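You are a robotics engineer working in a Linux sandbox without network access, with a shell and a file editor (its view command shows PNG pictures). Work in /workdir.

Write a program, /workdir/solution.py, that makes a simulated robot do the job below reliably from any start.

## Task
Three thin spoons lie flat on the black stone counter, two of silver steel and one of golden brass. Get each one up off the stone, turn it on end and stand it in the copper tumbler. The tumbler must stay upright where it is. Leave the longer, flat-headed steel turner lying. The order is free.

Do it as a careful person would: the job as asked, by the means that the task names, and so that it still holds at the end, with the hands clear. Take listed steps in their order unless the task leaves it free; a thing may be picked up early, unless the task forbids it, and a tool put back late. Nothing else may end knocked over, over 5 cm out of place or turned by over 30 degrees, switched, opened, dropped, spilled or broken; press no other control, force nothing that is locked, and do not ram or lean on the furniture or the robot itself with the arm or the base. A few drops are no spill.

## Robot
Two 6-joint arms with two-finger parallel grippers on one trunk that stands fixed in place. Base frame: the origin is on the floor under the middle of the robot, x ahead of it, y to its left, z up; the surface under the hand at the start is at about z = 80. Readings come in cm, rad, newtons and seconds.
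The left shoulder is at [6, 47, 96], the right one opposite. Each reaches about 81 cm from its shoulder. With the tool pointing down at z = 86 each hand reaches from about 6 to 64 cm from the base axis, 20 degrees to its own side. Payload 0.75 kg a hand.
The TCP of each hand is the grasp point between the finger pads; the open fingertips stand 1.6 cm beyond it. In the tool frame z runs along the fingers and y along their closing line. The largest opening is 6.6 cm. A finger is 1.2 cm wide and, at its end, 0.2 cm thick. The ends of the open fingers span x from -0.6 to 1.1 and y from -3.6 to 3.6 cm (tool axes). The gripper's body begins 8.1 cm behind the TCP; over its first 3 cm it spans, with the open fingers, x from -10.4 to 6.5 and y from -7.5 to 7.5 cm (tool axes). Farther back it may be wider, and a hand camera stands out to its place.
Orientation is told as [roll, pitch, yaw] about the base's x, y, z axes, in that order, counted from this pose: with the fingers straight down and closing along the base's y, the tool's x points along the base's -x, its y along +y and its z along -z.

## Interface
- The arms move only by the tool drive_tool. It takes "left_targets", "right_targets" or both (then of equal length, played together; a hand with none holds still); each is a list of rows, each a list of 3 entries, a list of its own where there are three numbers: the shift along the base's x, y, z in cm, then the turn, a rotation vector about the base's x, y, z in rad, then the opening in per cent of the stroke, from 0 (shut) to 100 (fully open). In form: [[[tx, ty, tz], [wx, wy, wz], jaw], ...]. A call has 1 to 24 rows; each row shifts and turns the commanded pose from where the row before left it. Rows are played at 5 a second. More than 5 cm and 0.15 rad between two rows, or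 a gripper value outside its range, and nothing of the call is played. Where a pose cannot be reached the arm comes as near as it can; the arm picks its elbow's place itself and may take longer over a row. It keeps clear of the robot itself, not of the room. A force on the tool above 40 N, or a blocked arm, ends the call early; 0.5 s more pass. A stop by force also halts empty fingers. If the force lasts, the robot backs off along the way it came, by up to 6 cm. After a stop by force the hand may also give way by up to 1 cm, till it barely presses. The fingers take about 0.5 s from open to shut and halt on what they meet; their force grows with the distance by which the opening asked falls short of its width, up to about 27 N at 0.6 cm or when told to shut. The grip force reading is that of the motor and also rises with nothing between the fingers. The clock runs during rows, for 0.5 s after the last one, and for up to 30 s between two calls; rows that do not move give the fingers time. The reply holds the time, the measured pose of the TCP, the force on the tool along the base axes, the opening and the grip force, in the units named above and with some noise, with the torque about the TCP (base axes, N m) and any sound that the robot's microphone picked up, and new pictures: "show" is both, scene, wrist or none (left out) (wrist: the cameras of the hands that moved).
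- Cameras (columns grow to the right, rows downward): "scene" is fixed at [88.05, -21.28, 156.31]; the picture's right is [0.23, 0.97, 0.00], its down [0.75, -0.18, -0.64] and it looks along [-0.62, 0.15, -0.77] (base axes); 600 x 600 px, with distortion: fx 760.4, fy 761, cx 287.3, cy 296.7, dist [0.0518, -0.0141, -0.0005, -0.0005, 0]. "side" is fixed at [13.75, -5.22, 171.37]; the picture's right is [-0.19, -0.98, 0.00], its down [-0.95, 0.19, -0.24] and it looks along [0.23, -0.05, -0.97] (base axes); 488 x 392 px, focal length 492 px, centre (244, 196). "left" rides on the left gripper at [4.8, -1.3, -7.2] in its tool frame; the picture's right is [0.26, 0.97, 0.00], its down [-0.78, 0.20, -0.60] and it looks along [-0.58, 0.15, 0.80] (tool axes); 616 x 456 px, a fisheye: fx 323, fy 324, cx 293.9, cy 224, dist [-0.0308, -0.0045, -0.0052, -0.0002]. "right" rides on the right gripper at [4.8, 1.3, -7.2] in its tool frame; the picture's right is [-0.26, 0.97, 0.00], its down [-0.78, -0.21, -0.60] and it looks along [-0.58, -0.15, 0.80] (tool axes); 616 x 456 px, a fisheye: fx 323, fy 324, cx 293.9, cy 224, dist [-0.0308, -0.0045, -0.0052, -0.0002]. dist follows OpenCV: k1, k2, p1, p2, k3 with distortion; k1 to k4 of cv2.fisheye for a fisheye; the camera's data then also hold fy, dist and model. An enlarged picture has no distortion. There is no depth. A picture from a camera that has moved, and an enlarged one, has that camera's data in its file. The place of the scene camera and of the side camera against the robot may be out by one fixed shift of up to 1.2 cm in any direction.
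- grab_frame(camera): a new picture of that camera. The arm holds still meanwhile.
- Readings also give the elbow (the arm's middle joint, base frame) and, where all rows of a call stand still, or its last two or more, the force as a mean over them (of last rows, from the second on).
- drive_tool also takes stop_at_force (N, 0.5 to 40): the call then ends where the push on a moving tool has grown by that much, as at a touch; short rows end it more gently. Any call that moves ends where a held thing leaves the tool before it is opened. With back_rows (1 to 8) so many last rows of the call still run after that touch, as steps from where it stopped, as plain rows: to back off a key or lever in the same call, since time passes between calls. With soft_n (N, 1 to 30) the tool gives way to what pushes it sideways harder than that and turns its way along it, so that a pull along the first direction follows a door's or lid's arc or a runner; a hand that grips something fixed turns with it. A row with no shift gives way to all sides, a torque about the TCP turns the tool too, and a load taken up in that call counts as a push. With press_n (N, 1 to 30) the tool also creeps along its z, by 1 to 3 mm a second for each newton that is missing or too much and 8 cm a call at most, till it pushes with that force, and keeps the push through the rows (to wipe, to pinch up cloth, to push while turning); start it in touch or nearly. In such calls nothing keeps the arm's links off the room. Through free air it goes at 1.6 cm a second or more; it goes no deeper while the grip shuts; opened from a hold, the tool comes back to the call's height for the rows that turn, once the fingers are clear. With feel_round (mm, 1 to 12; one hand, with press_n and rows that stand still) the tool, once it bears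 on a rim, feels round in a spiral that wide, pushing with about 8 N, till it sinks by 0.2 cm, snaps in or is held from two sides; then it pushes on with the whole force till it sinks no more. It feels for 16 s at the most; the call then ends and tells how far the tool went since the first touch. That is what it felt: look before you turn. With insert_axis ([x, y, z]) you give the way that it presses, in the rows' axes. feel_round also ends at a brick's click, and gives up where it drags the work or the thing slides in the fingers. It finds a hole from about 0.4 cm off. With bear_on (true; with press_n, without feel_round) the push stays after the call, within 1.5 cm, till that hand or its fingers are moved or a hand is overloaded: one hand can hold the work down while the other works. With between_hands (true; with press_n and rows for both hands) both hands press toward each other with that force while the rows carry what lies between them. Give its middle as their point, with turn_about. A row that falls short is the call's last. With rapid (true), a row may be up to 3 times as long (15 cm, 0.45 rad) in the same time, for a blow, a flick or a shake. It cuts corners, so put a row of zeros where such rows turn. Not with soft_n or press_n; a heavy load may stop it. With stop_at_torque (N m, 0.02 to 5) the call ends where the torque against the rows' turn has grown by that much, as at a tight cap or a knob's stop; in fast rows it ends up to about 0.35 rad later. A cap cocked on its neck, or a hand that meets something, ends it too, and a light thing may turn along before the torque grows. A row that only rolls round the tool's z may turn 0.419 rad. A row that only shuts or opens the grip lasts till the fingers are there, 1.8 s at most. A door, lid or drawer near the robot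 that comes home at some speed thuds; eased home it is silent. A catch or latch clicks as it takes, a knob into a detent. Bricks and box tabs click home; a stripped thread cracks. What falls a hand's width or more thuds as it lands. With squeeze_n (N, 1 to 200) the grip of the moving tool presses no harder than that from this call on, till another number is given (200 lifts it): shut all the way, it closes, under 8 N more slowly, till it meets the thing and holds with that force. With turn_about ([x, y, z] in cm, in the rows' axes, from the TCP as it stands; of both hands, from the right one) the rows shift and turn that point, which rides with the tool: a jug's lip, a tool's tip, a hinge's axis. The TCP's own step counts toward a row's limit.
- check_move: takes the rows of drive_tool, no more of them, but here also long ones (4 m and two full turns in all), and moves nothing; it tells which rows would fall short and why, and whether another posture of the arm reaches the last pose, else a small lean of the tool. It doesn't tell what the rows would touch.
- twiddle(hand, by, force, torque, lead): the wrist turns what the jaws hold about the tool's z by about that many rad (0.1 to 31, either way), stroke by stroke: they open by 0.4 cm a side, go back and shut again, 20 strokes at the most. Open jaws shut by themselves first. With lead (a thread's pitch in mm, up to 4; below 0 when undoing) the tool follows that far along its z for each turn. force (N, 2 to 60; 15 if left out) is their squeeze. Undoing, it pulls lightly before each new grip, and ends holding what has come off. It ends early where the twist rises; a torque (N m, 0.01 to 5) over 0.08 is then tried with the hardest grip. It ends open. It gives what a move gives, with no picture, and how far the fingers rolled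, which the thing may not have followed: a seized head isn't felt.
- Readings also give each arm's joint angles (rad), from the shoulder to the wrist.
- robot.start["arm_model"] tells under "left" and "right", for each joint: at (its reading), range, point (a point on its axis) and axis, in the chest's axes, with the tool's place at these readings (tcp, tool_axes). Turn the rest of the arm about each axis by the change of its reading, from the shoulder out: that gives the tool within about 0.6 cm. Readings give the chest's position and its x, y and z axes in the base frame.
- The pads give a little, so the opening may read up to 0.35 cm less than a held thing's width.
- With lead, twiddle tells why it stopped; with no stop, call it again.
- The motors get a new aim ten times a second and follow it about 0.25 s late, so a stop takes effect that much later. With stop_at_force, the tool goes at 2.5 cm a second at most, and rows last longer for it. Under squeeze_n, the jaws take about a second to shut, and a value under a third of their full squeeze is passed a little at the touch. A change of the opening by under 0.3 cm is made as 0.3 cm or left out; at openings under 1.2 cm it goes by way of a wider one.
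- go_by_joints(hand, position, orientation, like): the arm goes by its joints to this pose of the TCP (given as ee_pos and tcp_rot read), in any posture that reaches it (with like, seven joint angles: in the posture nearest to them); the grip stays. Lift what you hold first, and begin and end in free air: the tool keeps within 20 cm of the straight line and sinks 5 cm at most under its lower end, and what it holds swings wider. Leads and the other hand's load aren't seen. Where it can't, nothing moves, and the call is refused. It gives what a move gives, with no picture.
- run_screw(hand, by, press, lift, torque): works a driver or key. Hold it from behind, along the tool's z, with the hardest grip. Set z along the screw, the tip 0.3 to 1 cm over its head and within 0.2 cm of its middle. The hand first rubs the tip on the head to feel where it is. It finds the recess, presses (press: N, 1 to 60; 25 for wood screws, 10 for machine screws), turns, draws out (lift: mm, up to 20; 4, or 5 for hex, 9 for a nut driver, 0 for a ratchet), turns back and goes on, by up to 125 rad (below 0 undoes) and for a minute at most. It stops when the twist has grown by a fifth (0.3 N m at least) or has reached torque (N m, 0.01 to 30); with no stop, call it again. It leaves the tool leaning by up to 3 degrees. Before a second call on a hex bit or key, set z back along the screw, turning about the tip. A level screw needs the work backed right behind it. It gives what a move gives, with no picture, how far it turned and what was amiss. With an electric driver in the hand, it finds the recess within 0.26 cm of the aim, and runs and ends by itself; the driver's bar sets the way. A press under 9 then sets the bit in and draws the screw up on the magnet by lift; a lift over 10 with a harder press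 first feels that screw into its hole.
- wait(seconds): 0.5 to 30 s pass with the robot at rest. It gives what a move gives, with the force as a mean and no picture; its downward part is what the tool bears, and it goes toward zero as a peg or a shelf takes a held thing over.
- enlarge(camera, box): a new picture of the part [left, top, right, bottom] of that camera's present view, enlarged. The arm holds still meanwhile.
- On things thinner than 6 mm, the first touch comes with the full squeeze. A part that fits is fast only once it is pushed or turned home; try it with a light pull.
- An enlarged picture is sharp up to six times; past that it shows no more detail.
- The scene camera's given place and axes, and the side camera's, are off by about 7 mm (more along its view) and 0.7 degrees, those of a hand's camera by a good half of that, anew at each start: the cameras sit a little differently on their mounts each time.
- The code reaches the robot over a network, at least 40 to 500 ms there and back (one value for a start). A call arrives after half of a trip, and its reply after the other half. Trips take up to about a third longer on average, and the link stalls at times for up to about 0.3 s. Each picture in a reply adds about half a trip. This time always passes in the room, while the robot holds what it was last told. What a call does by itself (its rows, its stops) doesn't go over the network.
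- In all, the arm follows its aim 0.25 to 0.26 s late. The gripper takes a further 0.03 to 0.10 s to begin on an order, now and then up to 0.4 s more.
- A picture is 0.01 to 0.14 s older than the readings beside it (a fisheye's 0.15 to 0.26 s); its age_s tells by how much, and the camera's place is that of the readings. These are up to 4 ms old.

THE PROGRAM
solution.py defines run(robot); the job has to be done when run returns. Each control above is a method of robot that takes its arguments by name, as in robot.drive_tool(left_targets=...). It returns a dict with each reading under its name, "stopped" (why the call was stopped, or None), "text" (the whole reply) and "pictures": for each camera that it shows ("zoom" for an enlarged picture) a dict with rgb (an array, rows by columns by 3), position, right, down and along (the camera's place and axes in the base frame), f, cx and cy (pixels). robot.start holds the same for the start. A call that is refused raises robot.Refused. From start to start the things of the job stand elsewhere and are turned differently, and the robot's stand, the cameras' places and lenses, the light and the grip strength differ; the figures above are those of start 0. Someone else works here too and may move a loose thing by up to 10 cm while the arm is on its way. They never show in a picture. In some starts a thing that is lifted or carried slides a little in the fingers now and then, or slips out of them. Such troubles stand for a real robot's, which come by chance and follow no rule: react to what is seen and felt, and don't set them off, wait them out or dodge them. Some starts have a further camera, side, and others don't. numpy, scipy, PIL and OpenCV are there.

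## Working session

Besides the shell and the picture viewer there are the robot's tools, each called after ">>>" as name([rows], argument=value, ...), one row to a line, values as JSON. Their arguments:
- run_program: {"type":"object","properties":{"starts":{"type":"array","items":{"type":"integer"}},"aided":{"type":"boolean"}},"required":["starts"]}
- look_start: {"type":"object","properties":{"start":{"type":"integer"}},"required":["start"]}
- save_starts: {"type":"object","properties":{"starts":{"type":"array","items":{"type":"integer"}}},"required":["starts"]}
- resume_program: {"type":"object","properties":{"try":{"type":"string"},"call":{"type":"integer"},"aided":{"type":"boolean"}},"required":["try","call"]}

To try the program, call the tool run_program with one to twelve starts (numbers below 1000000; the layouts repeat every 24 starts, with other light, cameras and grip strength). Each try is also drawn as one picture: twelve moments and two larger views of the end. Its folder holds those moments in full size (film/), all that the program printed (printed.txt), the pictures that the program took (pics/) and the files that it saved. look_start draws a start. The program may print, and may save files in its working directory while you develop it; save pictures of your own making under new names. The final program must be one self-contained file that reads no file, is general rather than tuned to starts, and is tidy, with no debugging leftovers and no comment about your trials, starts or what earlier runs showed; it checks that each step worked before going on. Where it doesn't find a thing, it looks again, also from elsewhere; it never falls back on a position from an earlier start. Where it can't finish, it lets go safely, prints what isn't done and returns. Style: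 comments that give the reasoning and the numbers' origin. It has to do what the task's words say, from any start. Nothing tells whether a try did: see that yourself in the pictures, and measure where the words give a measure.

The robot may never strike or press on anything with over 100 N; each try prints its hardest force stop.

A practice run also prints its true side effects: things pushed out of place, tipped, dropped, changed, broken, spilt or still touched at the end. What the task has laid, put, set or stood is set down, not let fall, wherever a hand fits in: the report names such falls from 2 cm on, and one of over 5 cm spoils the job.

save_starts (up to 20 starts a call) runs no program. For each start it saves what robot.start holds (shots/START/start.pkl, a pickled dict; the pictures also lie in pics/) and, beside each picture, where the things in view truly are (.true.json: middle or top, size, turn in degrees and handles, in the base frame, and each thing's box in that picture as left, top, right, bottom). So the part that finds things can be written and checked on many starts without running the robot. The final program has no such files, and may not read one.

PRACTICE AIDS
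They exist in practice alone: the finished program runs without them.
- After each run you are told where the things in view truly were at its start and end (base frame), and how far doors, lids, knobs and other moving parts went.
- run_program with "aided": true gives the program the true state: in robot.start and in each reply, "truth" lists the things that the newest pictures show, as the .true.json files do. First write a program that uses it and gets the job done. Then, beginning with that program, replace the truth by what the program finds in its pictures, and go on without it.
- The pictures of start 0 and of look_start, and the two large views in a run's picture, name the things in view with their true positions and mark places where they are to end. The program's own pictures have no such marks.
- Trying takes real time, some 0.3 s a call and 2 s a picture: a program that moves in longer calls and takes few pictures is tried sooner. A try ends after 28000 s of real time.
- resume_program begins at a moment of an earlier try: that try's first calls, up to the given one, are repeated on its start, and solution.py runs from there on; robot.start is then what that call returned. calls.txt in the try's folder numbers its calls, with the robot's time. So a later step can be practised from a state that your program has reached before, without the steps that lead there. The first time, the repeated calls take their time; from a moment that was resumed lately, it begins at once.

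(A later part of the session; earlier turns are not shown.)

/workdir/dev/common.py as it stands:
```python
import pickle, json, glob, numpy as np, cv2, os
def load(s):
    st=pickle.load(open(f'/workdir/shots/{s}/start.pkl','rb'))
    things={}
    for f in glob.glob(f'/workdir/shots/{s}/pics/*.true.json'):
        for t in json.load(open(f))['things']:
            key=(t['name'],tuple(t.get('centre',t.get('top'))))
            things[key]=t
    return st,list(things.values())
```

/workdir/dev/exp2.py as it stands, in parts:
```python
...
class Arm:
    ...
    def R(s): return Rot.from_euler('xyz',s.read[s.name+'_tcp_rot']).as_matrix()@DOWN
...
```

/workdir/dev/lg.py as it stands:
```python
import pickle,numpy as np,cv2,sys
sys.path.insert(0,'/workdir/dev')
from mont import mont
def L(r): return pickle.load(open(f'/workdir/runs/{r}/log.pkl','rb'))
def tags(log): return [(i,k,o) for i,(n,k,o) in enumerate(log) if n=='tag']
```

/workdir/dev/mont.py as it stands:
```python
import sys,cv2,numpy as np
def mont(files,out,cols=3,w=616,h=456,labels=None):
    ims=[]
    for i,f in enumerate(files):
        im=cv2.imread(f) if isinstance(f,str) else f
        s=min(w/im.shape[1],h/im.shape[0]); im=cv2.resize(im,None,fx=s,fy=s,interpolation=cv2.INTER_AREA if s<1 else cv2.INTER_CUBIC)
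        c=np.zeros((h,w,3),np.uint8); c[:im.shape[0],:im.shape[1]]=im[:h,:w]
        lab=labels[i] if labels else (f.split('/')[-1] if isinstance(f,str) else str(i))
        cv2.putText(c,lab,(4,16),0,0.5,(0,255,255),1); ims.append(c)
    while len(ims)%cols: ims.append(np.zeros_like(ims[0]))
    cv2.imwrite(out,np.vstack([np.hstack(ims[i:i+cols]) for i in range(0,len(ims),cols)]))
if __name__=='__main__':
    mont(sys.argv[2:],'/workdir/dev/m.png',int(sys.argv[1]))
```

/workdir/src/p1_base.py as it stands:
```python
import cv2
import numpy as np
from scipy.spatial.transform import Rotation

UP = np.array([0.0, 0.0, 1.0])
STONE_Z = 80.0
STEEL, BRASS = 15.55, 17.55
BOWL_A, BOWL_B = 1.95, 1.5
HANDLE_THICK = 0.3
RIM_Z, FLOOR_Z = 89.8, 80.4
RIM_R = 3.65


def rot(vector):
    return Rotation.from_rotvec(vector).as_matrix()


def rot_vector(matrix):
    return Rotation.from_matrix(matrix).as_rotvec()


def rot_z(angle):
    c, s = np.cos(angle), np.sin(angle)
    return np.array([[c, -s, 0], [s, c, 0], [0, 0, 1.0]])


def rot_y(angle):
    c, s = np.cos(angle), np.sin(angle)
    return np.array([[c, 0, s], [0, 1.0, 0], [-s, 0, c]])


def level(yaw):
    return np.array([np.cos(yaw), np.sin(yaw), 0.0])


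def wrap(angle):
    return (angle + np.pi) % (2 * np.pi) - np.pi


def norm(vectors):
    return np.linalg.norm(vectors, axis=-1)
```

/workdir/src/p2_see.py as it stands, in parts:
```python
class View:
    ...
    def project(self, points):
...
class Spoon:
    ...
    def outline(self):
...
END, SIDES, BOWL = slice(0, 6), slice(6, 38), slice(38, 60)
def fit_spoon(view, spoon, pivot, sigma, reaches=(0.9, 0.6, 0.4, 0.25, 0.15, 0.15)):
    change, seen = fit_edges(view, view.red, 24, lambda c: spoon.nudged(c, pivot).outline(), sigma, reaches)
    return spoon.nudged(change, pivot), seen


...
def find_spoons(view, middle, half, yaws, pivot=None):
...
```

```bash
cd /workdir && sed -i 's/^RIM_R = .*/RIM_R = 3.7/' src/p1_base.py && cat > dev/t_wrist.py <<'E'
import sys,time; sys.path.insert(0,'dev')
from lg import L,tags,mont
exec(open('src/p1_base.py').read()+open('src/p2_see.py').read())
np.set_printoptions(precision=1,suppress=True,linewidth=200)
NIP=np.array([0.55,0,1.5])
def pose(o,h): return np.array(o[h+'_ee_pos']),Rotation.from_euler('xyz',o[h+'_tcp_rot']).as_matrix()@np.diag([-1.,1,-1])
def draw(v,sp,seen):
    im=v.rgb[:,:,::-1].astype(np.uint8).copy()
    for p,s in zip(v.project(sp.outline()[0]),seen): cv2.circle(im,(int(p[0]*16),int(p[1]*16)),20,(0,255,0) if s else (0,0,255),-1,cv2.LINE_AA,4)
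    return im[:400,150:450]
ims=[]
for r in map(int,sys.argv[1:]):
    log=L('005_start%d'%r); sp=None
    for i,k,o in tags(log):
        if k['name'] not in('look','near','touch','shut','lift'): continue
        h=k['arm']; p,R=pose(o,h); nip=p+R@NIP; v=View(o['pictures'][h])
        if k['name']=='look':
            t0=time.time(); mid=k['end']+level(k['yaw'])*k['length']/2
            F=find_spoons(v,mid,18,k['yaw']+np.radians(np.arange(-20,21,4)),nip); out='%d %s lean %d L%d '%(r,h[0],np.degrees(k['lean']),k['length'])
            if not F: print(out,'none'); sp=None; continue
            m,sp,seen=F[0]; out+='m%.2f L%.0f 2nd %.2f %.1fs'%(m,sp.length-.55,F[1][0] if len(F)>1 else 0,time.time()-t0)
        elif sp is None: continue
        elif k['name']=='lift': sp=Spoon(p+R@held.end,R@held.axes,sp.length); sp,seen=fit_spoon(v,sp,nip,[.3,.1,.1,.01,.1,.02],(.4,.25,.15,.15))
        else: sp,seen=fit_spoon(v,sp,nip,[.5,.5,.3,.01,.02,.05] if k['name']!='shut' else [.3,.6,.1,.01,.01,.1])
        held=Spoon(R.T@(sp.end-p),R.T@sp.axes,sp.length)
        loc=sp.axes.T@(nip-sp.end)
        out+=' | %s %.1f/%.1f/%.1f %s p%.1f y%.1f'%(k['name'][:2],seen[END].mean(),seen[SIDES].mean(),seen[BOWL].mean(),loc,np.degrees(np.arcsin(held.axes[2,0])-k['lean']),np.degrees(np.arcsin(held.axes[1,0])))
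        if k['name'] in('look','shut'): ims.append(draw(v,sp,seen))
        if k['name']=='lift': print(out)
mont(ims[:24],'dev/m.png',6,300,400)
E
python3 dev/t_wrist.py 0 1 2 5 6 7 8 9
```

```text
0 l lean 14 L15 m0.64 L15 2nd 0.07 0.6s | lo 1.0/1.0/0.6 [10.1 -1.4  4.9] p-29.1 y-0.1 | ne 1.0/1.0/0.6 [ 8.8 -0.5  1.2] p-30.4 y0.1 | to 1.0/1.0/0.6 [ 8.9 -0.5 -0.4] p-30.4 y0.1 | sh 1.0/1.0/0.6 [ 8.7 -0.4 -0.5] p-30.3 y-0.6 | li 1.0/1.0/0.6 [ 8.8 -0.4 -0.5] p-30.3 y-0.4
0 r lean 10 L17 m1.00 L17 2nd 0.13 0.3s | lo 1.0/1.0/1.0 [ 2.  -0.5  5.8] p-2.4 y-2.7 | ne 1.0/1.0/1.0 [ 2.2 -0.2  1.3] p-0.4 y-2.4 | to 1.0/1.0/1.0 [ 2.3 -0.2  0. ] p0.0 y-2.3 | sh 1.0/1.0/0.7 [ 2.4 -0.3 -0.1] p0.3 y-0.7 | li 1.0/1.0/0.7 [ 2.4 -0.3 -0.1] p-0.7 y-0.6
0 l lean 14 L15 m0.48 L15 2nd 0.10 0.7s | lo 0.0/0.6/1.0 [9.1 1.4 5.6] p-0.2 y0.1 | ne 0.0/0.8/1.0 [8.2 0.3 1.2] p-1.3 y0.1 | to 0.0/0.8/1.0 [ 8.1  0.2 -0.2] p-0.6 y-0.2 | sh 0.2/0.8/0.6 [ 8.2  0.4 -0.2] p-0.4 y1.0 | li 0.2/0.8/0.6 [ 8.2  0.4 -0.3] p0.2 y1.0
0 l lean 14 L15 m0.36 L15 2nd 0.28 0.7s | lo 1.0/1.0/0.4 [7.8 0.4 5.8] p-28.4 y0.9 | ne 1.0/1.0/0.1 [ 6.3 -0.8  1.7] p-28.9 y-0.1 | to 1.0/1.0/0.3 [ 7.1 -0.8  0. ] p-29.5 y0.1 | sh 1.0/1.0/0.4 [ 7.1 -0.3 -0. ] p-29.6 y-0.4 | li 1.0/1.0/0.3 [ 7.1 -0.3 -0. ] p-28.8 y-0.4
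0 r lean 29 L15 m1.00 L15 2nd 0.05 0.4s | lo 1.0/1.0/1.0 [ 2.1 -0.5  5.3] p-0.6 y-1.7 | ne 1.0/1.0/1.0 [ 2.4 -0.3  1.1] p0.9 y-2.2 | to 1.0/1.0/1.0 [ 2.5 -0.2 -0. ] p1.3 y-2.2 | sh 1.0/1.0/0.5 [ 2.3 -0.3 -0.1] p0.7 y-0.6 | li 1.0/1.0/0.5 [ 2.4 -0.3 -0.1] p-2.3 y-0.4
0 r lean 10 L15 m1.00 L15 2nd 0.07 0.4s | lo 1.0/1.0/1.0 [ 2.  -0.5  6. ] p-2.3 y-2.2 | ne 1.0/1.0/1.0 [ 2.1 -0.5  1.5] p-0.5 y-2.7 | to 1.0/1.0/1.0 [ 2.2 -0.5 -0. ] p0.1 y-3.0 | sh 1.0/1.0/0.7 [ 2.2 -0.3 -0.1] p-0.3 y-0.9 | li 1.0/1.0/0.7 [ 2.2 -0.3 -0.1] p-1.5 y-0.6
1 l lean 14 L15 m1.00 L15 2nd 0.03 0.4s | lo 1.0/1.0/1.0 [11.1  0.6  5.5] p-30.8 y3.6 | ne 1.0/1.0/1.0 [10.   1.2  2.1] p-32.0 y3.5 | to 1.0/1.0/1.0 [10.   1.2  0.1] p-32.2 y3.8 | sh 0.0/0.3/1.0 [10.   0.6  0.1] p-32.2 y0.0 | li 0.0/0.3/1.0 [10.   0.7  0.1] p-30.8 y0.3
1 r lean 29 L17 m1.00 L17 2nd 0.15 0.6s | lo 1.0/1.0/1.0 [ 2.5 -0.1  6. ] p0.1 y-1.6 | ne 1.0/1.0/0.6 [2.9 0.  1.2] p0.6 y-1.0 | to 1.0/1.0/0.8 [ 2.8 -0.  -0.2] p0.6 y-1.3 | sh 1.0/0.9/0.5 [ 2.8  0.1 -0.2] p0.8 y-1.8 | li 1.0/1.0/0.6 [ 2.8  0.1 -0.2] p0.8 y-1.8
1 l lean 29 L15 m0.59 L15 2nd 0.15 0.4s | lo 1.0/1.0/0.6 [ 2.3 -0.6  5.4] p1.4 y-2.9 | ne 1.0/0.8/0.3 [ 2.4 -0.5  1.2] p1.3 y-2.7 | to 1.0/0.7/0.5 [ 2.5 -0.4 -0.2] p0.6 y-2.5 | sh 0.7/0.5/0.0 [ 2.3 -0.7 -0.3] p0.1 y10.1 | li 0.7/0.5/0.0 [ 2.3 -0.7 -0.3] p0.8 y10.2
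1 r lean 29 L15 m1.00 L15 2nd 0.09 0.7s | lo 1.0/1.0/1.0 [2.  0.1 5.3] p-0.1 y-2.2 | ne 1.0/1.0/1.0 [ 2.6 -0.3  1.2] p1.6 y-2.1 | to 1.0/1.0/1.0 [ 2.6 -0.2 -0.3] p1.9 y-1.9 | sh 1.0/1.0/0.6 [ 2.5 -0.1 -0.3] p1.5 y-2.2 | li 1.0/1.0/0.6 [ 2.5 -0.1 -0.3] p0.5 y-1.9
2 r lean 29 L17 m1.00 L17 2nd 0.39 0.5s | lo 1.0/1.0/1.0 [2.6 0.2 6.1] p-0.3 y-3.2 | ne 1.0/1.0/1.0 [3.1 0.1 1. ] p1.7 y-3.9 | to 1.0/1.0/1.0 [ 3.2 -0.  -0.6] p2.2 y-3.9 | sh 1.0/1.0/0.8 [ 3.1 -0.1 -0.6] p2.4 y-2.6 | li 1.0/1.0/0.7 [ 3.1 -0.1 -0.7] p1.6 y-2.3
2 l lean 29 L15 m0.76 L15 2nd 0.17 0.7s | lo 0.2/0.9/1.0 [ 4.2 -0.1  6.7] p0.2 y0.6 | ne 1.0/1.0/1.0 [ 3.9 -0.3  1.2] p2.2 y1.6 | to 1.0/1.0/1.0 [ 3.9 -0.3 -0.4] p2.1 y1.7 | sh 1.0/1.0/0.5 [ 4.   0.  -0.4] p2.3 y2.8 | li 1.0/1.0/0.5 [ 4.  -0.  -0.4] p2.6 y2.7
2 l lean 20 L15 m1.00 L15 2nd 0.32 0.5s | lo 1.0/1.0/1.0 [3.1 0.2 5.9] p-4.0 y2.1 | ne 1.0/1.0/1.0 [3.2 0.2 1. ] p-2.8 y1.7 | to 1.0/1.0/1.0 [ 3.2  0.2 -0.6] p-1.8 y1.8 | sh 1.0/1.0/0.8 [ 3.4  0.  -0.6] p-1.6 y1.9 | li 1.0/1.0/0.6 [ 3.3  0.  -0.6] p-3.8 y1.0
5 l lean 14 L15 m0.18 L15 2nd 0.06 0.6s | lo 1.0/1.0/0.2 [6.8 0.5 5.8] p-27.5 y7.6 | ne 1.0/1.0/0.3 [ 6.5 -0.2  1.2] p-27.4 y7.9 | to 1.0/1.0/0.4 [ 6.7 -0.2 -0.1] p-27.0 y8.2 | sh 1.0/0.8/0.2 [ 6.6 -0.1 -0.1] p-27.3 y0.3 | li 0.8/0.8/0.2 [ 6.6 -0.1 -0.2] p-27.6 y0.2
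5 l lean 29 L17 m1.00 L17 2nd 0.13 0.4s | lo 1.0/1.0/1.0 [ 3.5 -0.5  5.6] p-0.5 y-6.7 | ne 1.0/1.0/1.0 [ 3.9 -0.3  1.4] p2.0 y-6.3 | to 1.0/1.0/1.0 [ 3.9 -0.1 -0.3] p2.4 y-6.6 | sh 1.0/0.6/0.4 [ 3.9  0.3 -0.3] p2.0 y-3.1 | li 1.0/0.7/0.5 [ 3.8  0.2 -0.3] p-1.1 y-1.0
5 l lean 20 L15 m1.00 L15 2nd 0.38 0.5s | lo 1.0/1.0/1.0 [3.1 0.2 5.4] p-2.4 y-6.5 | ne 1.0/1.0/1.0 [2.7 0.3 0.9] p-2.3 y-6.3 | to 1.0/1.0/1.0 [ 2.8  0.4 -0.5] p-1.7 y-5.9 | sh 1.0/1.0/0.6 [ 2.7  0.3 -0.6] p-1.9 y-0.2 | li 1.0/1.0/0.6 [ 2.7  0.2 -0.6] p-1.8 y-0.4
5 l lean 10 L15 m1.00 L15 2nd 0.12 0.4s | lo 1.0/1.0/1.0 [ 3.4 -0.2  6.1] p-0.9 y-7.2 | ne 1.0/1.0/1.0 [ 3.3 -0.3  1.1] p-0.1 y-7.9 | to 1.0/1.0/1.0 [ 3.3 -0.4 -0.3] p0.8 y-7.6 | sh 1.0/0.9/0.5 [ 3.3  0.2 -0.3] p0.6 y-1.8 | li 1.0/0.9/0.5 [ 3.3  0.2 -0.3] p0.1 y-1.7
6 l lean 14 L15 m0.45 L15 2nd 0.15 0.6s | lo 1.0/1.0/0.5 [ 8.1 -0.4  5.5] p-28.6 y2.5 | ne 1.0/1.0/0.6 [8.  0.9 1.6] p-30.1 y2.5 | to 1.0/1.0/0.6 [ 7.9  0.8 -0.3] p-30.4 y2.5 | sh 0.0/0.5/0.6 [ 7.9  0.4 -0.4] p-30.4 y0.1 | li 0.0/0.4/0.6 [ 7.9  0.4 -0.4] p-29.7 y0.1
6 r lean 10 L17 m1.00 L17 2nd 0.07 0.4s | lo 1.0/1.0/1.0 [ 2.4 -0.3  4.9] p-1.2 y-0.5 | ne 1.0/1.0/1.0 [2.8 0.1 2. ] p3.0 y-0.3 | to 1.0/1.0/1.0 [2.9 0.2 0.3] p3.1 y-0.6 | sh 1.0/0.3/0.0 [2.8 0.3 0.3] p3.0 y-3.3 | li 0.0/0.1/0.0 [2.8 0.4 0.3] p2.3 y-3.6
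6 r lean 10 L17 m1.00 L17 2nd 0.04 0.4s | lo 1.0/1.0/1.0 [ 2.4 -0.2  5.3] p-1.6 y-0.1 | ne 1.0/1.0/1.0 [2.8 0.  1.9] p2.4 y-0.2 | to 1.0/1.0/1.0 [2.8 0.2 0.3] p2.3 y-0.2 | sh 0.2/0.4/0.0 [ 2.9 -0.1  0.2] p2.5 y-0.5 | li 0.2/0.4/0.0 [ 3.  -0.   0.2] p2.9 y-0.6
6 l lean 29 L15 m0.77 L15 2nd 0.10 0.5s | lo 1.0/1.0/0.8 [ 2.3 -0.   5.5] p0.7 y-3.5 | ne 1.0/1.0/1.0 [ 2.6 -0.3  1. ] p1.4 y-3.3 | to 1.0/1.0/1.0 [ 2.6 -0.4 -0.5] p1.5 y-3.5 | sh 1.0/0.3/0.0 [ 2.5 -0.4 -0.5] p1.8 y-1.2 | li 1.0/0.3/0.0 [ 2.5 -0.4 -0.5] p2.1 y-1.1
6 l lean 20 L15 m0.50 L17 2nd 0.27 0.6s | lo 1.0/1.0/0.5 [ 1.5 -0.3  5.9] p5.2 y-2.6 | ne 1.0/0.9/0.5 [ 2.5 -0.1  0.7] p2.8 y-2.6 | to 1.0/0.8/0.6 [ 2.7 -0.  -0.5] p2.1 y-2.7 | sh 1.0/0.3/0.0 [ 2.7 -0.4 -0.6] p2.4 y-0.1 | li 1.0/0.3/0.0 [ 2.6 -0.4 -0.5] p1.7 y-0.1
7 r lean 29 L17 m1.00 L17 2nd 0.41 0.7s | lo 1.0/1.0/1.0 [ 2.6 -0.   5.8] p-0.5 y1.2 | ne 1.0/1.0/1.0 [2.8 0.2 1.3] p0.3 y1.4 | to 1.0/1.0/1.0 [ 2.8  0.1 -0. ] p0.5 y1.5 | sh 1.0/0.6/0.4 [ 2.7  0.  -0. ] p0.5 y1.0 | li 1.0/0.7/0.5 [ 2.7  0.1 -0. ] p-0.2 y0.4
7 l lean 29 L15 m1.00 L15 2nd 0.35 0.6s | lo 1.0/1.0/1.0 [ 2.3 -0.3  5.9] p-3.5 y4.7 | ne 1.0/1.0/1.0 [ 2.5 -0.3  1. ] p-1.4 y5.0 | to 1.0/1.0/1.0 [ 2.6 -0.3 -0.3] p-1.0 y5.4 | sh 1.0/1.0/0.7 [ 2.6  0.4 -0.3] p-0.6 y2.1 | li 1.0/1.0/0.7 [ 2.6  0.4 -0.3] p-0.6 y2.0
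7 l lean 20 L15 m1.00 L15 2nd 0.51 0.6s | lo 1.0/1.0/1.0 [2.1 0.6 5.6] p-6.3 y4.4 | ne 1.0/1.0/1.0 [2.2 0.2 0.7] p-4.3 y4.5 | to 1.0/1.0/1.0 [ 2.3  0.1 -0.3] p-3.5 y4.3 | sh 1.0/1.0/0.6 [ 2.2  0.4 -0.4] p-4.4 y0.4 | li 1.0/1.0/0.6 [ 2.2  0.4 -0.4] p-5.0 y0.2
8 r lean 29 L17 m0.64 L17 2nd 0.05 0.5s | lo 1.0/1.0/0.6 [11.6  0.1  4.6] p-59.4 y0.4 | ne 1.0/1.0/0.6 [10.4  0.4  0.4] p-59.6 y0.8 | to 1.0/1.0/0.7 [ 9.9  0.5 -0.9] p-60.5 y1.0 | sh 0.0/0.6/0.7 [ 9.9  0.2 -0.9] p-60.4 y0.8 | li 1.0/0.6/0.7 [ 9.9  0.2 -1. ] p-57.8 y0.4
8 l lean 29 L17 m1.00 L17 2nd 0.44 0.7s | lo 1.0/1.0/1.0 [ 1.5 -0.3  5.2] p-0.3 y1.1 | ne 1.0/1.0/1.0 [ 2.1 -0.   1.3] p1.1 y1.1 | to 1.0/1.0/1.0 [2.1 0.  0.2] p1.3 y1.0 | sh 1.0/0.7/0.5 [1.9 0.1 0.2] p1.3 y-0.1 | li 1.0/0.8/0.5 [1.9 0.1 0.2] p0.2 y0.1
8 l lean 14 L15 m0.73 L15 2nd 0.10 0.7s | lo 0.2/0.9/1.0 [5.7 0.4 6.1] p4.7 y-1.2 | ne 0.2/0.9/1.0 [6.  0.  1.5] p3.6 y-0.3 | to 0.2/0.9/1.0 [ 6.1 -0.   0.4] p3.2 y-0.3 | sh 0.2/0.5/0.1 [ 6.2 -0.1  0.4] p3.1 y-0.1 | li 0.0/0.1/0.1 [ 6.1 -0.   0.4] p3.1 y-0.4
8 l lean 14 L15 m0.70 L15 2nd 0.09 0.7s | lo 0.2/0.8/1.0 [6.  0.4 7.2] p1.7 y-0.2 | ne 0.0/0.9/1.0 [6.2 0.  1.6] p0.7 y-0.8 | to 0.2/0.9/0.9 [6.3 0.  0.5] p1.2 y-0.7 | sh 0.2/0.5/0.0 [ 6.2 -0.3  0.4] p1.3 y0.7 | li 0.0/0.0/0.0 [ 6.2 -0.3  0.4] p-0.0 y0.9
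8 l lean 29 L15 m0.97 L15 2nd 0.20 0.7s | lo 0.8/1.0/1.0 [2.8 0.5 5.7] p2.1 y-0.7 | ne 1.0/1.0/1.0 [3.  0.1 1.5] p2.4 y-0.9 | to 1.0/1.0/1.0 [ 2.9 -0.   0.3] p2.0 y-1.1 | sh 1.0/1.0/0.6 [2.8 0.  0.2] p2.0 y1.0 | li 1.0/1.0/0.6 [2.8 0.1 0.2] p1.8 y0.8
8 l lean 10 L15 m1.00 L15 2nd 0.11 0.6s | lo 1.0/1.0/1.0 [2.8 0.1 6.2] p3.0 y-0.6 | ne 1.0/1.0/1.0 [ 3.2 -0.1  1.4] p3.8 y-0.5 | to 1.0/1.0/1.0 [ 3.2 -0.1  0.2] p3.5 y-0.3 | sh 1.0/1.0/0.5 [3.2 0.1 0.1] p3.3 y0.4 | li 1.0/1.0/0.5 [3.2 0.1 0.1] p3.4 y0.4
9 l lean 0 L15 m0.77 L15 2nd 0.06 0.5s | lo 1.0/1.0/0.8 [9.1 0.2 6.2] p0.1 y3.8 | ne 1.0/1.0/0.6 [ 7.6 -0.3  2.1] p-1.1 y3.3 | to 1.0/1.0/0.6 [ 7.6 -0.5  0.5] p-0.8 y3.5 | sh 0.0/0.5/0.6 [ 7.7 -0.4  0.4] p-0.9 y3.2 | li 0.0/0.3/0.2 [ 7.5 -0.4  0.4] p4.2 y2.9
9 l lean 0 L15 m0.73 L15 2nd 0.06 0.6s | lo 1.0/1.0/0.7 [8.9 0.1 6.3] p0.1 y3.6 | ne 1.0/1.0/0.6 [ 7.7 -0.4  2. ] p-0.6 y3.2 | to 1.0/1.0/0.5 [ 7.7 -0.5  0.4] p-0.4 y3.4 | sh 0.0/0.4/0.6 [ 7.7 -0.5  0.3] p-0.4 y3.3 | li 0.0/0.3/0.2 [ 7.9 -0.5  0.4] p2.6 y3.6
9 l lean 0 L15 m0.73 L15 2nd 0.07 0.7s | lo 1.0/1.0/0.7 [ 9.  -0.   6.1] p0.0 y4.0 | ne 1.0/1.0/0.6 [ 7.9 -0.2  1.9] p-0.6 y3.1 | to 1.0/1.0/0.6 [ 7.9 -0.4  0.3] p-0.3 y3.4 | sh 1.0/1.0/0.6 [ 8.2 -0.4  0.1] p0.1 y-0.3 | li 1.0/0.9/0.6 [ 8.2 -0.3  0.1] p0.7 y-0.4
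9 r lean 20 L17 m1.00 L17 2nd 0.10 0.5s | lo 1.0/1.0/1.0 [2.3 0.4 5.3] p1.5 y-1.6 | ne 1.0/1.0/1.0 [ 2.6 -0.1  1.4] p2.9 y-1.0 | to 1.0/1.0/1.0 [ 2.6 -0.2 -0.2] p3.0 y-0.8 | sh 1.0/0.3/0.0 [ 2.7  0.2 -0.3] p3.1 y-0.1 | li 1.0/0.3/0.1 [ 2.6  0.2 -0.3] p1.4 y-0.4
9 l lean 29 L15 m0.80 L15 2nd 0.10 0.7s | lo 0.2/1.0/1.0 [3.1 1.1 6.1] p-0.8 y-3.1 | ne 1.0/1.0/1.0 [3.2 0.7 1.3] p0.6 y-3.1 | to 1.0/1.0/1.0 [ 3.   0.6 -0. ] p-0.3 y-3.4 | sh 1.0/1.0/0.5 [ 3.   0.4 -0.1] p-0.2 y-1.3 | li 1.0/1.0/0.5 [ 3.   0.4 -0.1] p-0.1 y-1.1
9 l lean 29 L15 m0.78 L15 2nd 0.19 0.4s | lo 0.2/0.9/1.0 [2.9 0.9 6.8] p4.3 y-1.5 | ne 1.0/1.0/1.0 [2.7 0.6 1.5] p6.5 y-1.6 | to 1.0/1.0/1.0 [ 2.7  0.9 -0.2] p5.7 y-1.9 | sh 1.0/0.7/0.6 [ 2.5  0.4 -0.3] p6.1 y-1.5 | li 1.0/0.6/0.1 [ 2.4  0.4 -0.3] p8.9 y-0.2
9 l lean 29 L15 m0.78 L15 2nd 0.23 0.5s | lo 0.2/0.9/1.0 [3.1 0.7 6.1] p4.4 y-1.8 | ne 1.0/1.0/1.0 [2.8 0.6 1.6] p6.8 y-2.4 | to 1.0/1.0/1.0 [ 2.6  0.8 -0.3] p5.7 y-2.5 | sh 1.0/0.7/0.6 [ 2.5  0.4 -0.3] p5.9 y-2.0 | li 1.0/0.6/0.5 [ 2.5  0.4 -0.3] p5.4 y-1.2
```

View /workdir/dev/m.png

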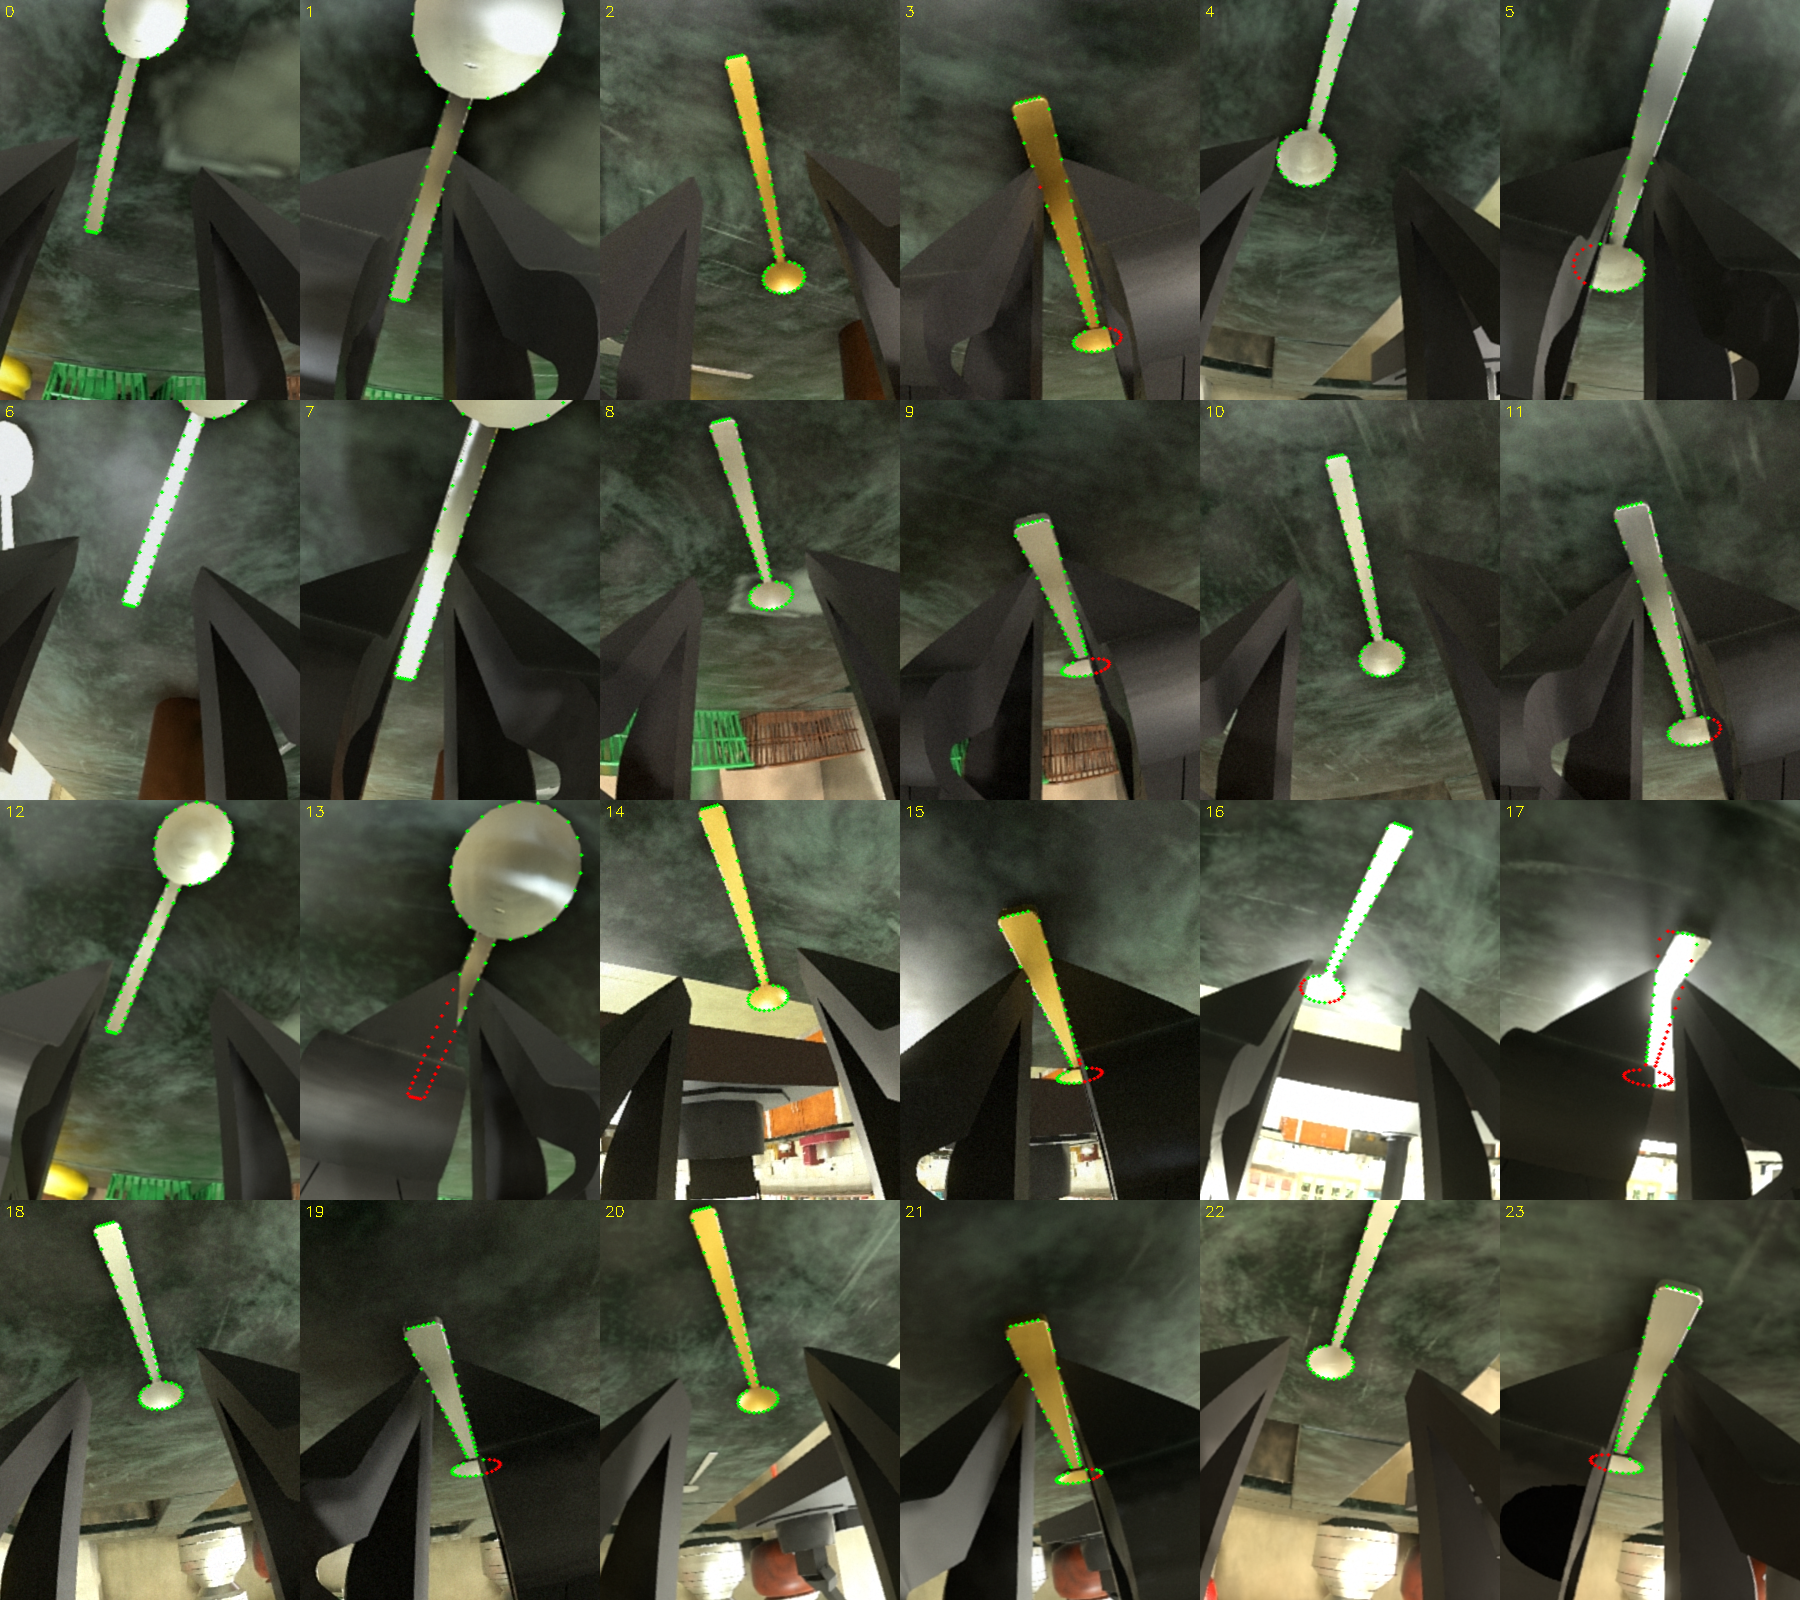

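```bash
cd /workdir && python3 - <<'E'
import sys; sys.path.insert(0,'dev')
from lg import *
log=L('005_start6')
T=tags(log)
ims=[];lab=[]
for i,k,o in T:
    if k['name'] in('touch','shut','lift') and 50<o['time']<103:
        ims.append(o['pictures'][k['arm']]['rgb'][:,:,::-1]);lab.append(k['name']+str(o['time'])+' w%.2f'%o[k['arm']+'_gripper_width'])
        print(lab[-1],o[k['arm']+'_ee_pos'],[(t['centre'],t['yaw']) for t in o['truth'] if 'brass' in t['name']])
mont(ims[:6],'dev/m.png',3,labels=lab)
E
```

```text
touch60.3 w3.60 [40.93, -26.52, 82.06] [([46.3, -25.2, 80.2], 15.0)]
shut62.1 w0.00 [40.91, -26.56, 82.02] [([46.3, -25.2, 80.2], 15.0)]
lift64.2 w0.00 [40.3, -26.99, 85.36] [([46.3, -25.2, 80.2], 15.0)]
touch97.8 w3.60 [40.89, -26.63, 81.94] [([46.3, -25.2, 80.2], 15.0)]
shut99.6 w0.46 [40.97, -26.62, 81.89] [([36.1, -27.5, 80.2], 15.0)]
lift101.7 w0.46 [40.28, -27.04, 85.13] [([35.4, -28.1, 83.6], 15.0)]
```

View /workdir/dev/m.png

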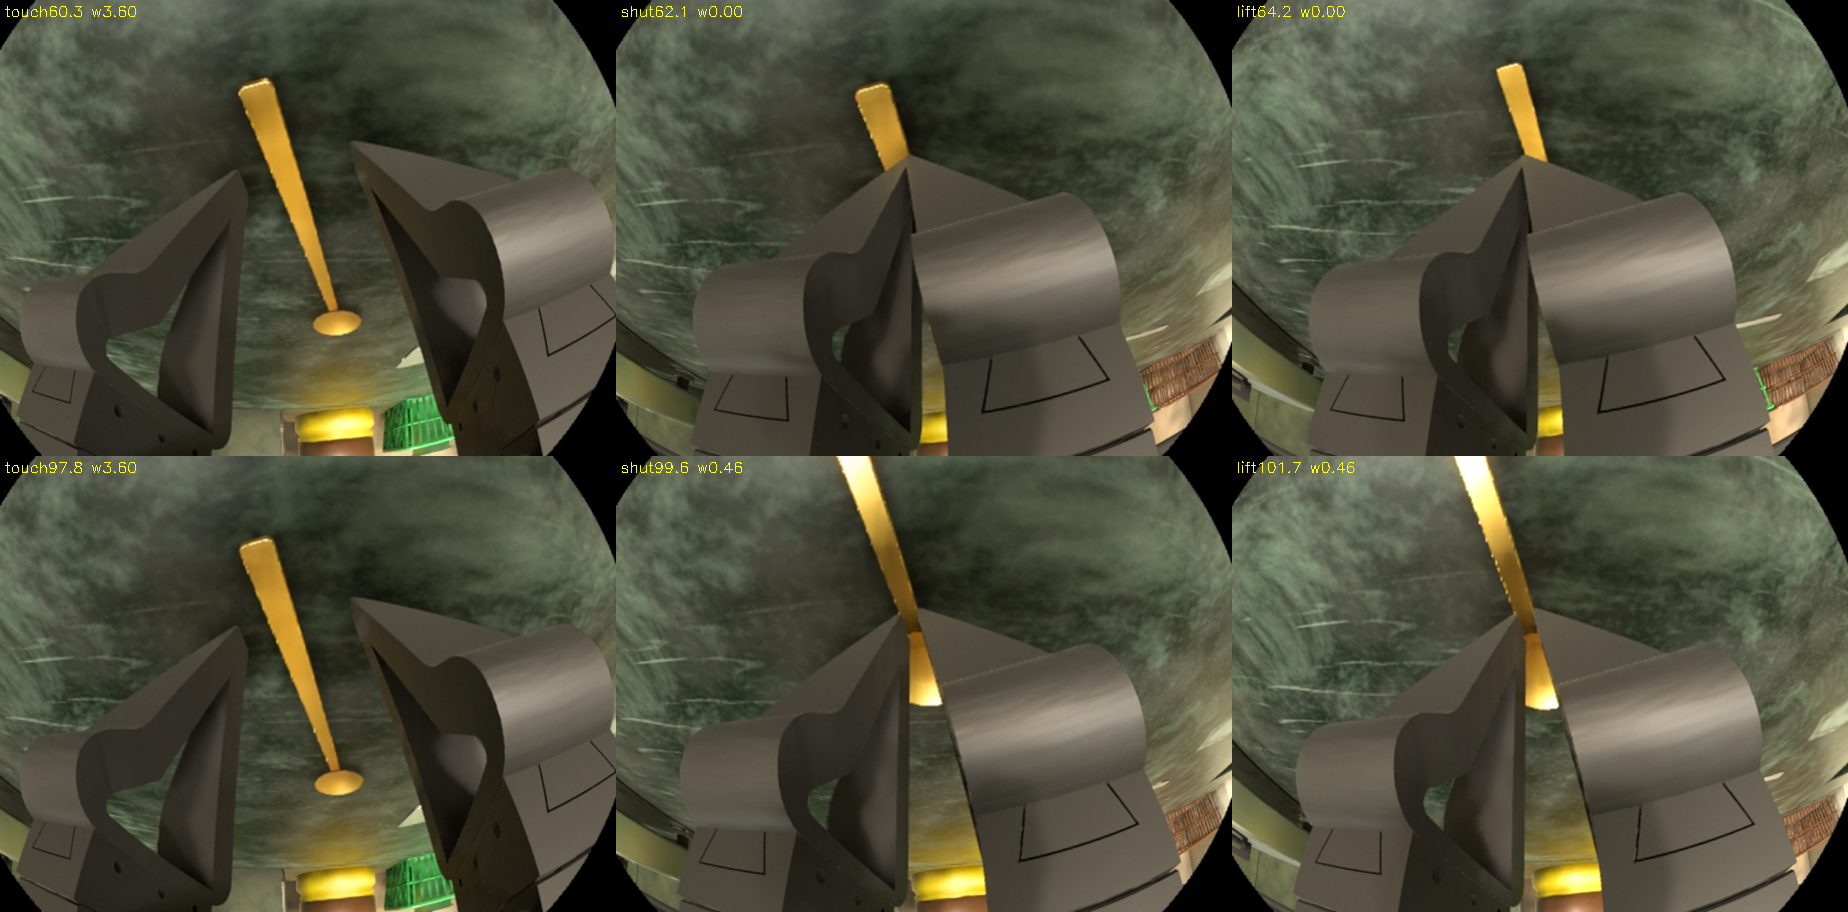

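```bash
cd /workdir && python3 - <<'E'
import sys; sys.path.insert(0,'dev')
from common import load
import numpy as np
for s in range(24):
    st,T=load(s)
    print(s,' '.join('%s(%.0f,%.0f,%.0f)'%(t['name'].split()[1][:3],*t['centre'][:2],t['yaw']) for t in sorted(T,key=lambda t:t['name']) if 'centre' in t and any(k in t['name'] for k in('spoon','turner','copper'))), np.round(st['left_ee_pos']),np.round(st['right_ee_pos']))
m=st['arm_model']['left']; print({k:np.round(v,2).tolist() for k,v in m.items()})
E
```

```text
0 spo(38,-32,40) tum(49,-14,-74) spo(36,4,88) spo(55,8,175) tur(65,-29,-90) [ 35.   6. 101.] [ 44. -34. 102.]
1 spo(36,-35,-139) tum(34,2,33) spo(41,25,174) spo(52,3,168) tur(59,-15,-90) [34. 10. 99.] [ 37. -20. 102.]
2 spo(38,-5,118) tum(50,-2,92) spo(35,20,88) spo(57,18,-50) tur(65,-2,-90) [ 44.  32. 103.] [ 29.  -5. 106.]
3 spo(48,-12,175) tum(46,5,11) spo(39,25,-95) spo(57,22,-169) tur(65,2,-90) [ 35.  23. 101.] [ 34.  -9. 101.]
4 spo(49,-14,106) tum(34,3,-42) spo(39,28,-45) spo(52,17,-95) tur(65,-5,-90) [ 37.  24. 106.] [ 34.  -9. 103.]
5 spo(32,-21,-76) tum(41,-1,53) spo(37,26,-26) spo(55,19,75) tur(65,-6,-90) [ 32.  16. 105.] [35. -7. 99.]
6 spo(46,-25,15) tum(36,0,17) spo(33,32,169) spo(59,28,-130) tur(65,-4,-90) [ 36.  21. 102.] [ 35.  -7. 104.]
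7 spo(44,-23,81) tum(28,-11,-155) spo(30,24,-146) spo(43,11,-83) tur(54,-15,-90) [37. 19. 99.] [ 26. -13. 110.]
8 spo(38,-4,-115) tum(39,13,23) spo(30,33,91) spo(50,34,103) tur(65,1,-90) [ 33.  35. 101.] [29.  1. 99.]
9 spo(53,-31,49) tum(32,-18,103) spo(35,15,137) spo(51,18,-105) [ 28.   7. 106.] [ 31. -16. 111.]
10 spo(58,-8,-134) tum(45,1,102) spo(41,33,-149) spo(57,30,23) tur(70,-1,-90) [ 39.  36. 107.] [35. -3. 99.]
11 spo(44,-23,79) tum(32,8,-126) spo(30,32,-175) spo(50,22,-35) tur(65,-0,-90) [ 35.  22. 106.] [35. -6. 99.]
12 spo(50,-28,108) tum(36,4,-117) spo(55,14,-95) spo(65,20,118) tur(70,-12,-90) [ 32.  16. 103.] [ 38. -17.  99.]
13 spo(54,-20,114) tum(35,-2,-29) spo(37,21,130) spo(56,24,11) tur(70,-3,-90) [ 34.  24. 106.] [ 34. -11. 104.]
14 spo(31,-32,-147) tum(29,4,-121) spo(41,16,-29) spo(60,12,128) [ 33.  14. 106.] [ 28.  -9. 106.]
15 spo(47,-18,-150) tum(52,4,34) spo(40,18,-106) spo(49,30,-5) [ 38.  28. 107.] [ 28.  -8. 107.]
16 spo(47,-25,-34) tum(57,2,-59) spo(53,29,158) spo(57,18,-176) tur(70,-10,-90) [ 36.  21. 105.] [ 34.  -8. 101.]
17 spo(43,-22,3) tum(39,-6,-29) spo(31,31,163) spo(49,9,20) tur(62,-10,-90) [ 31.  18. 107.] [ 34. -11.  99.]
18 spo(39,-31,-41) tum(45,-14,153) spo(35,7,51) spo(56,9,-78) tur(70,-18,-90) [ 28.   8. 105.] [ 44. -35. 103.]
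19 spo(31,-10,141) tum(38,16,-109) spo(51,44,-43) spo(58,29,66) tur(65,8,-90) [ 38.  44. 102.] [35. -0. 99.]
20 spo(38,-40,-68) tum(29,-4,-13) spo(48,20,-9) spo(52,9,-172) tur(65,-16,-90) [ 27.  11. 106.] [ 41. -20.  99.]
21 spo(45,-28,113) tum(29,-8,124) spo(40,32,-43) spo(62,16,-143) [ 30.  18. 107.] [ 28.  -9. 107.]
22 spo(40,-31,39) tum(40,2,-39) spo(42,35,13) spo(62,26,69) tur(74,-10,-90) [ 33.  26. 109.] [35. -5. 99.]
23 spo(37,-10,92) tum(34,10,-97) spo(46,29,47) spo(65,20,2) tur(70,-0,-90) [ 38.  26. 107.] [ 35.  -4. 103.]Traceback (most recent call last):
  File "<stdin>", line 7, in <module>
    return _wrapfunc(a, 'round', decimals=decimals, out=out)
    return _wrapit(obj, method, *args, **kwds)
    result = getattr(arr, method)(*args, **kwds)
numpy._core._exceptions._UFuncOutputCastingError: Cannot cast ufunc 'multiply' output from dtype('float64') to dtype('bool') with casting rule 'same_kind'
```

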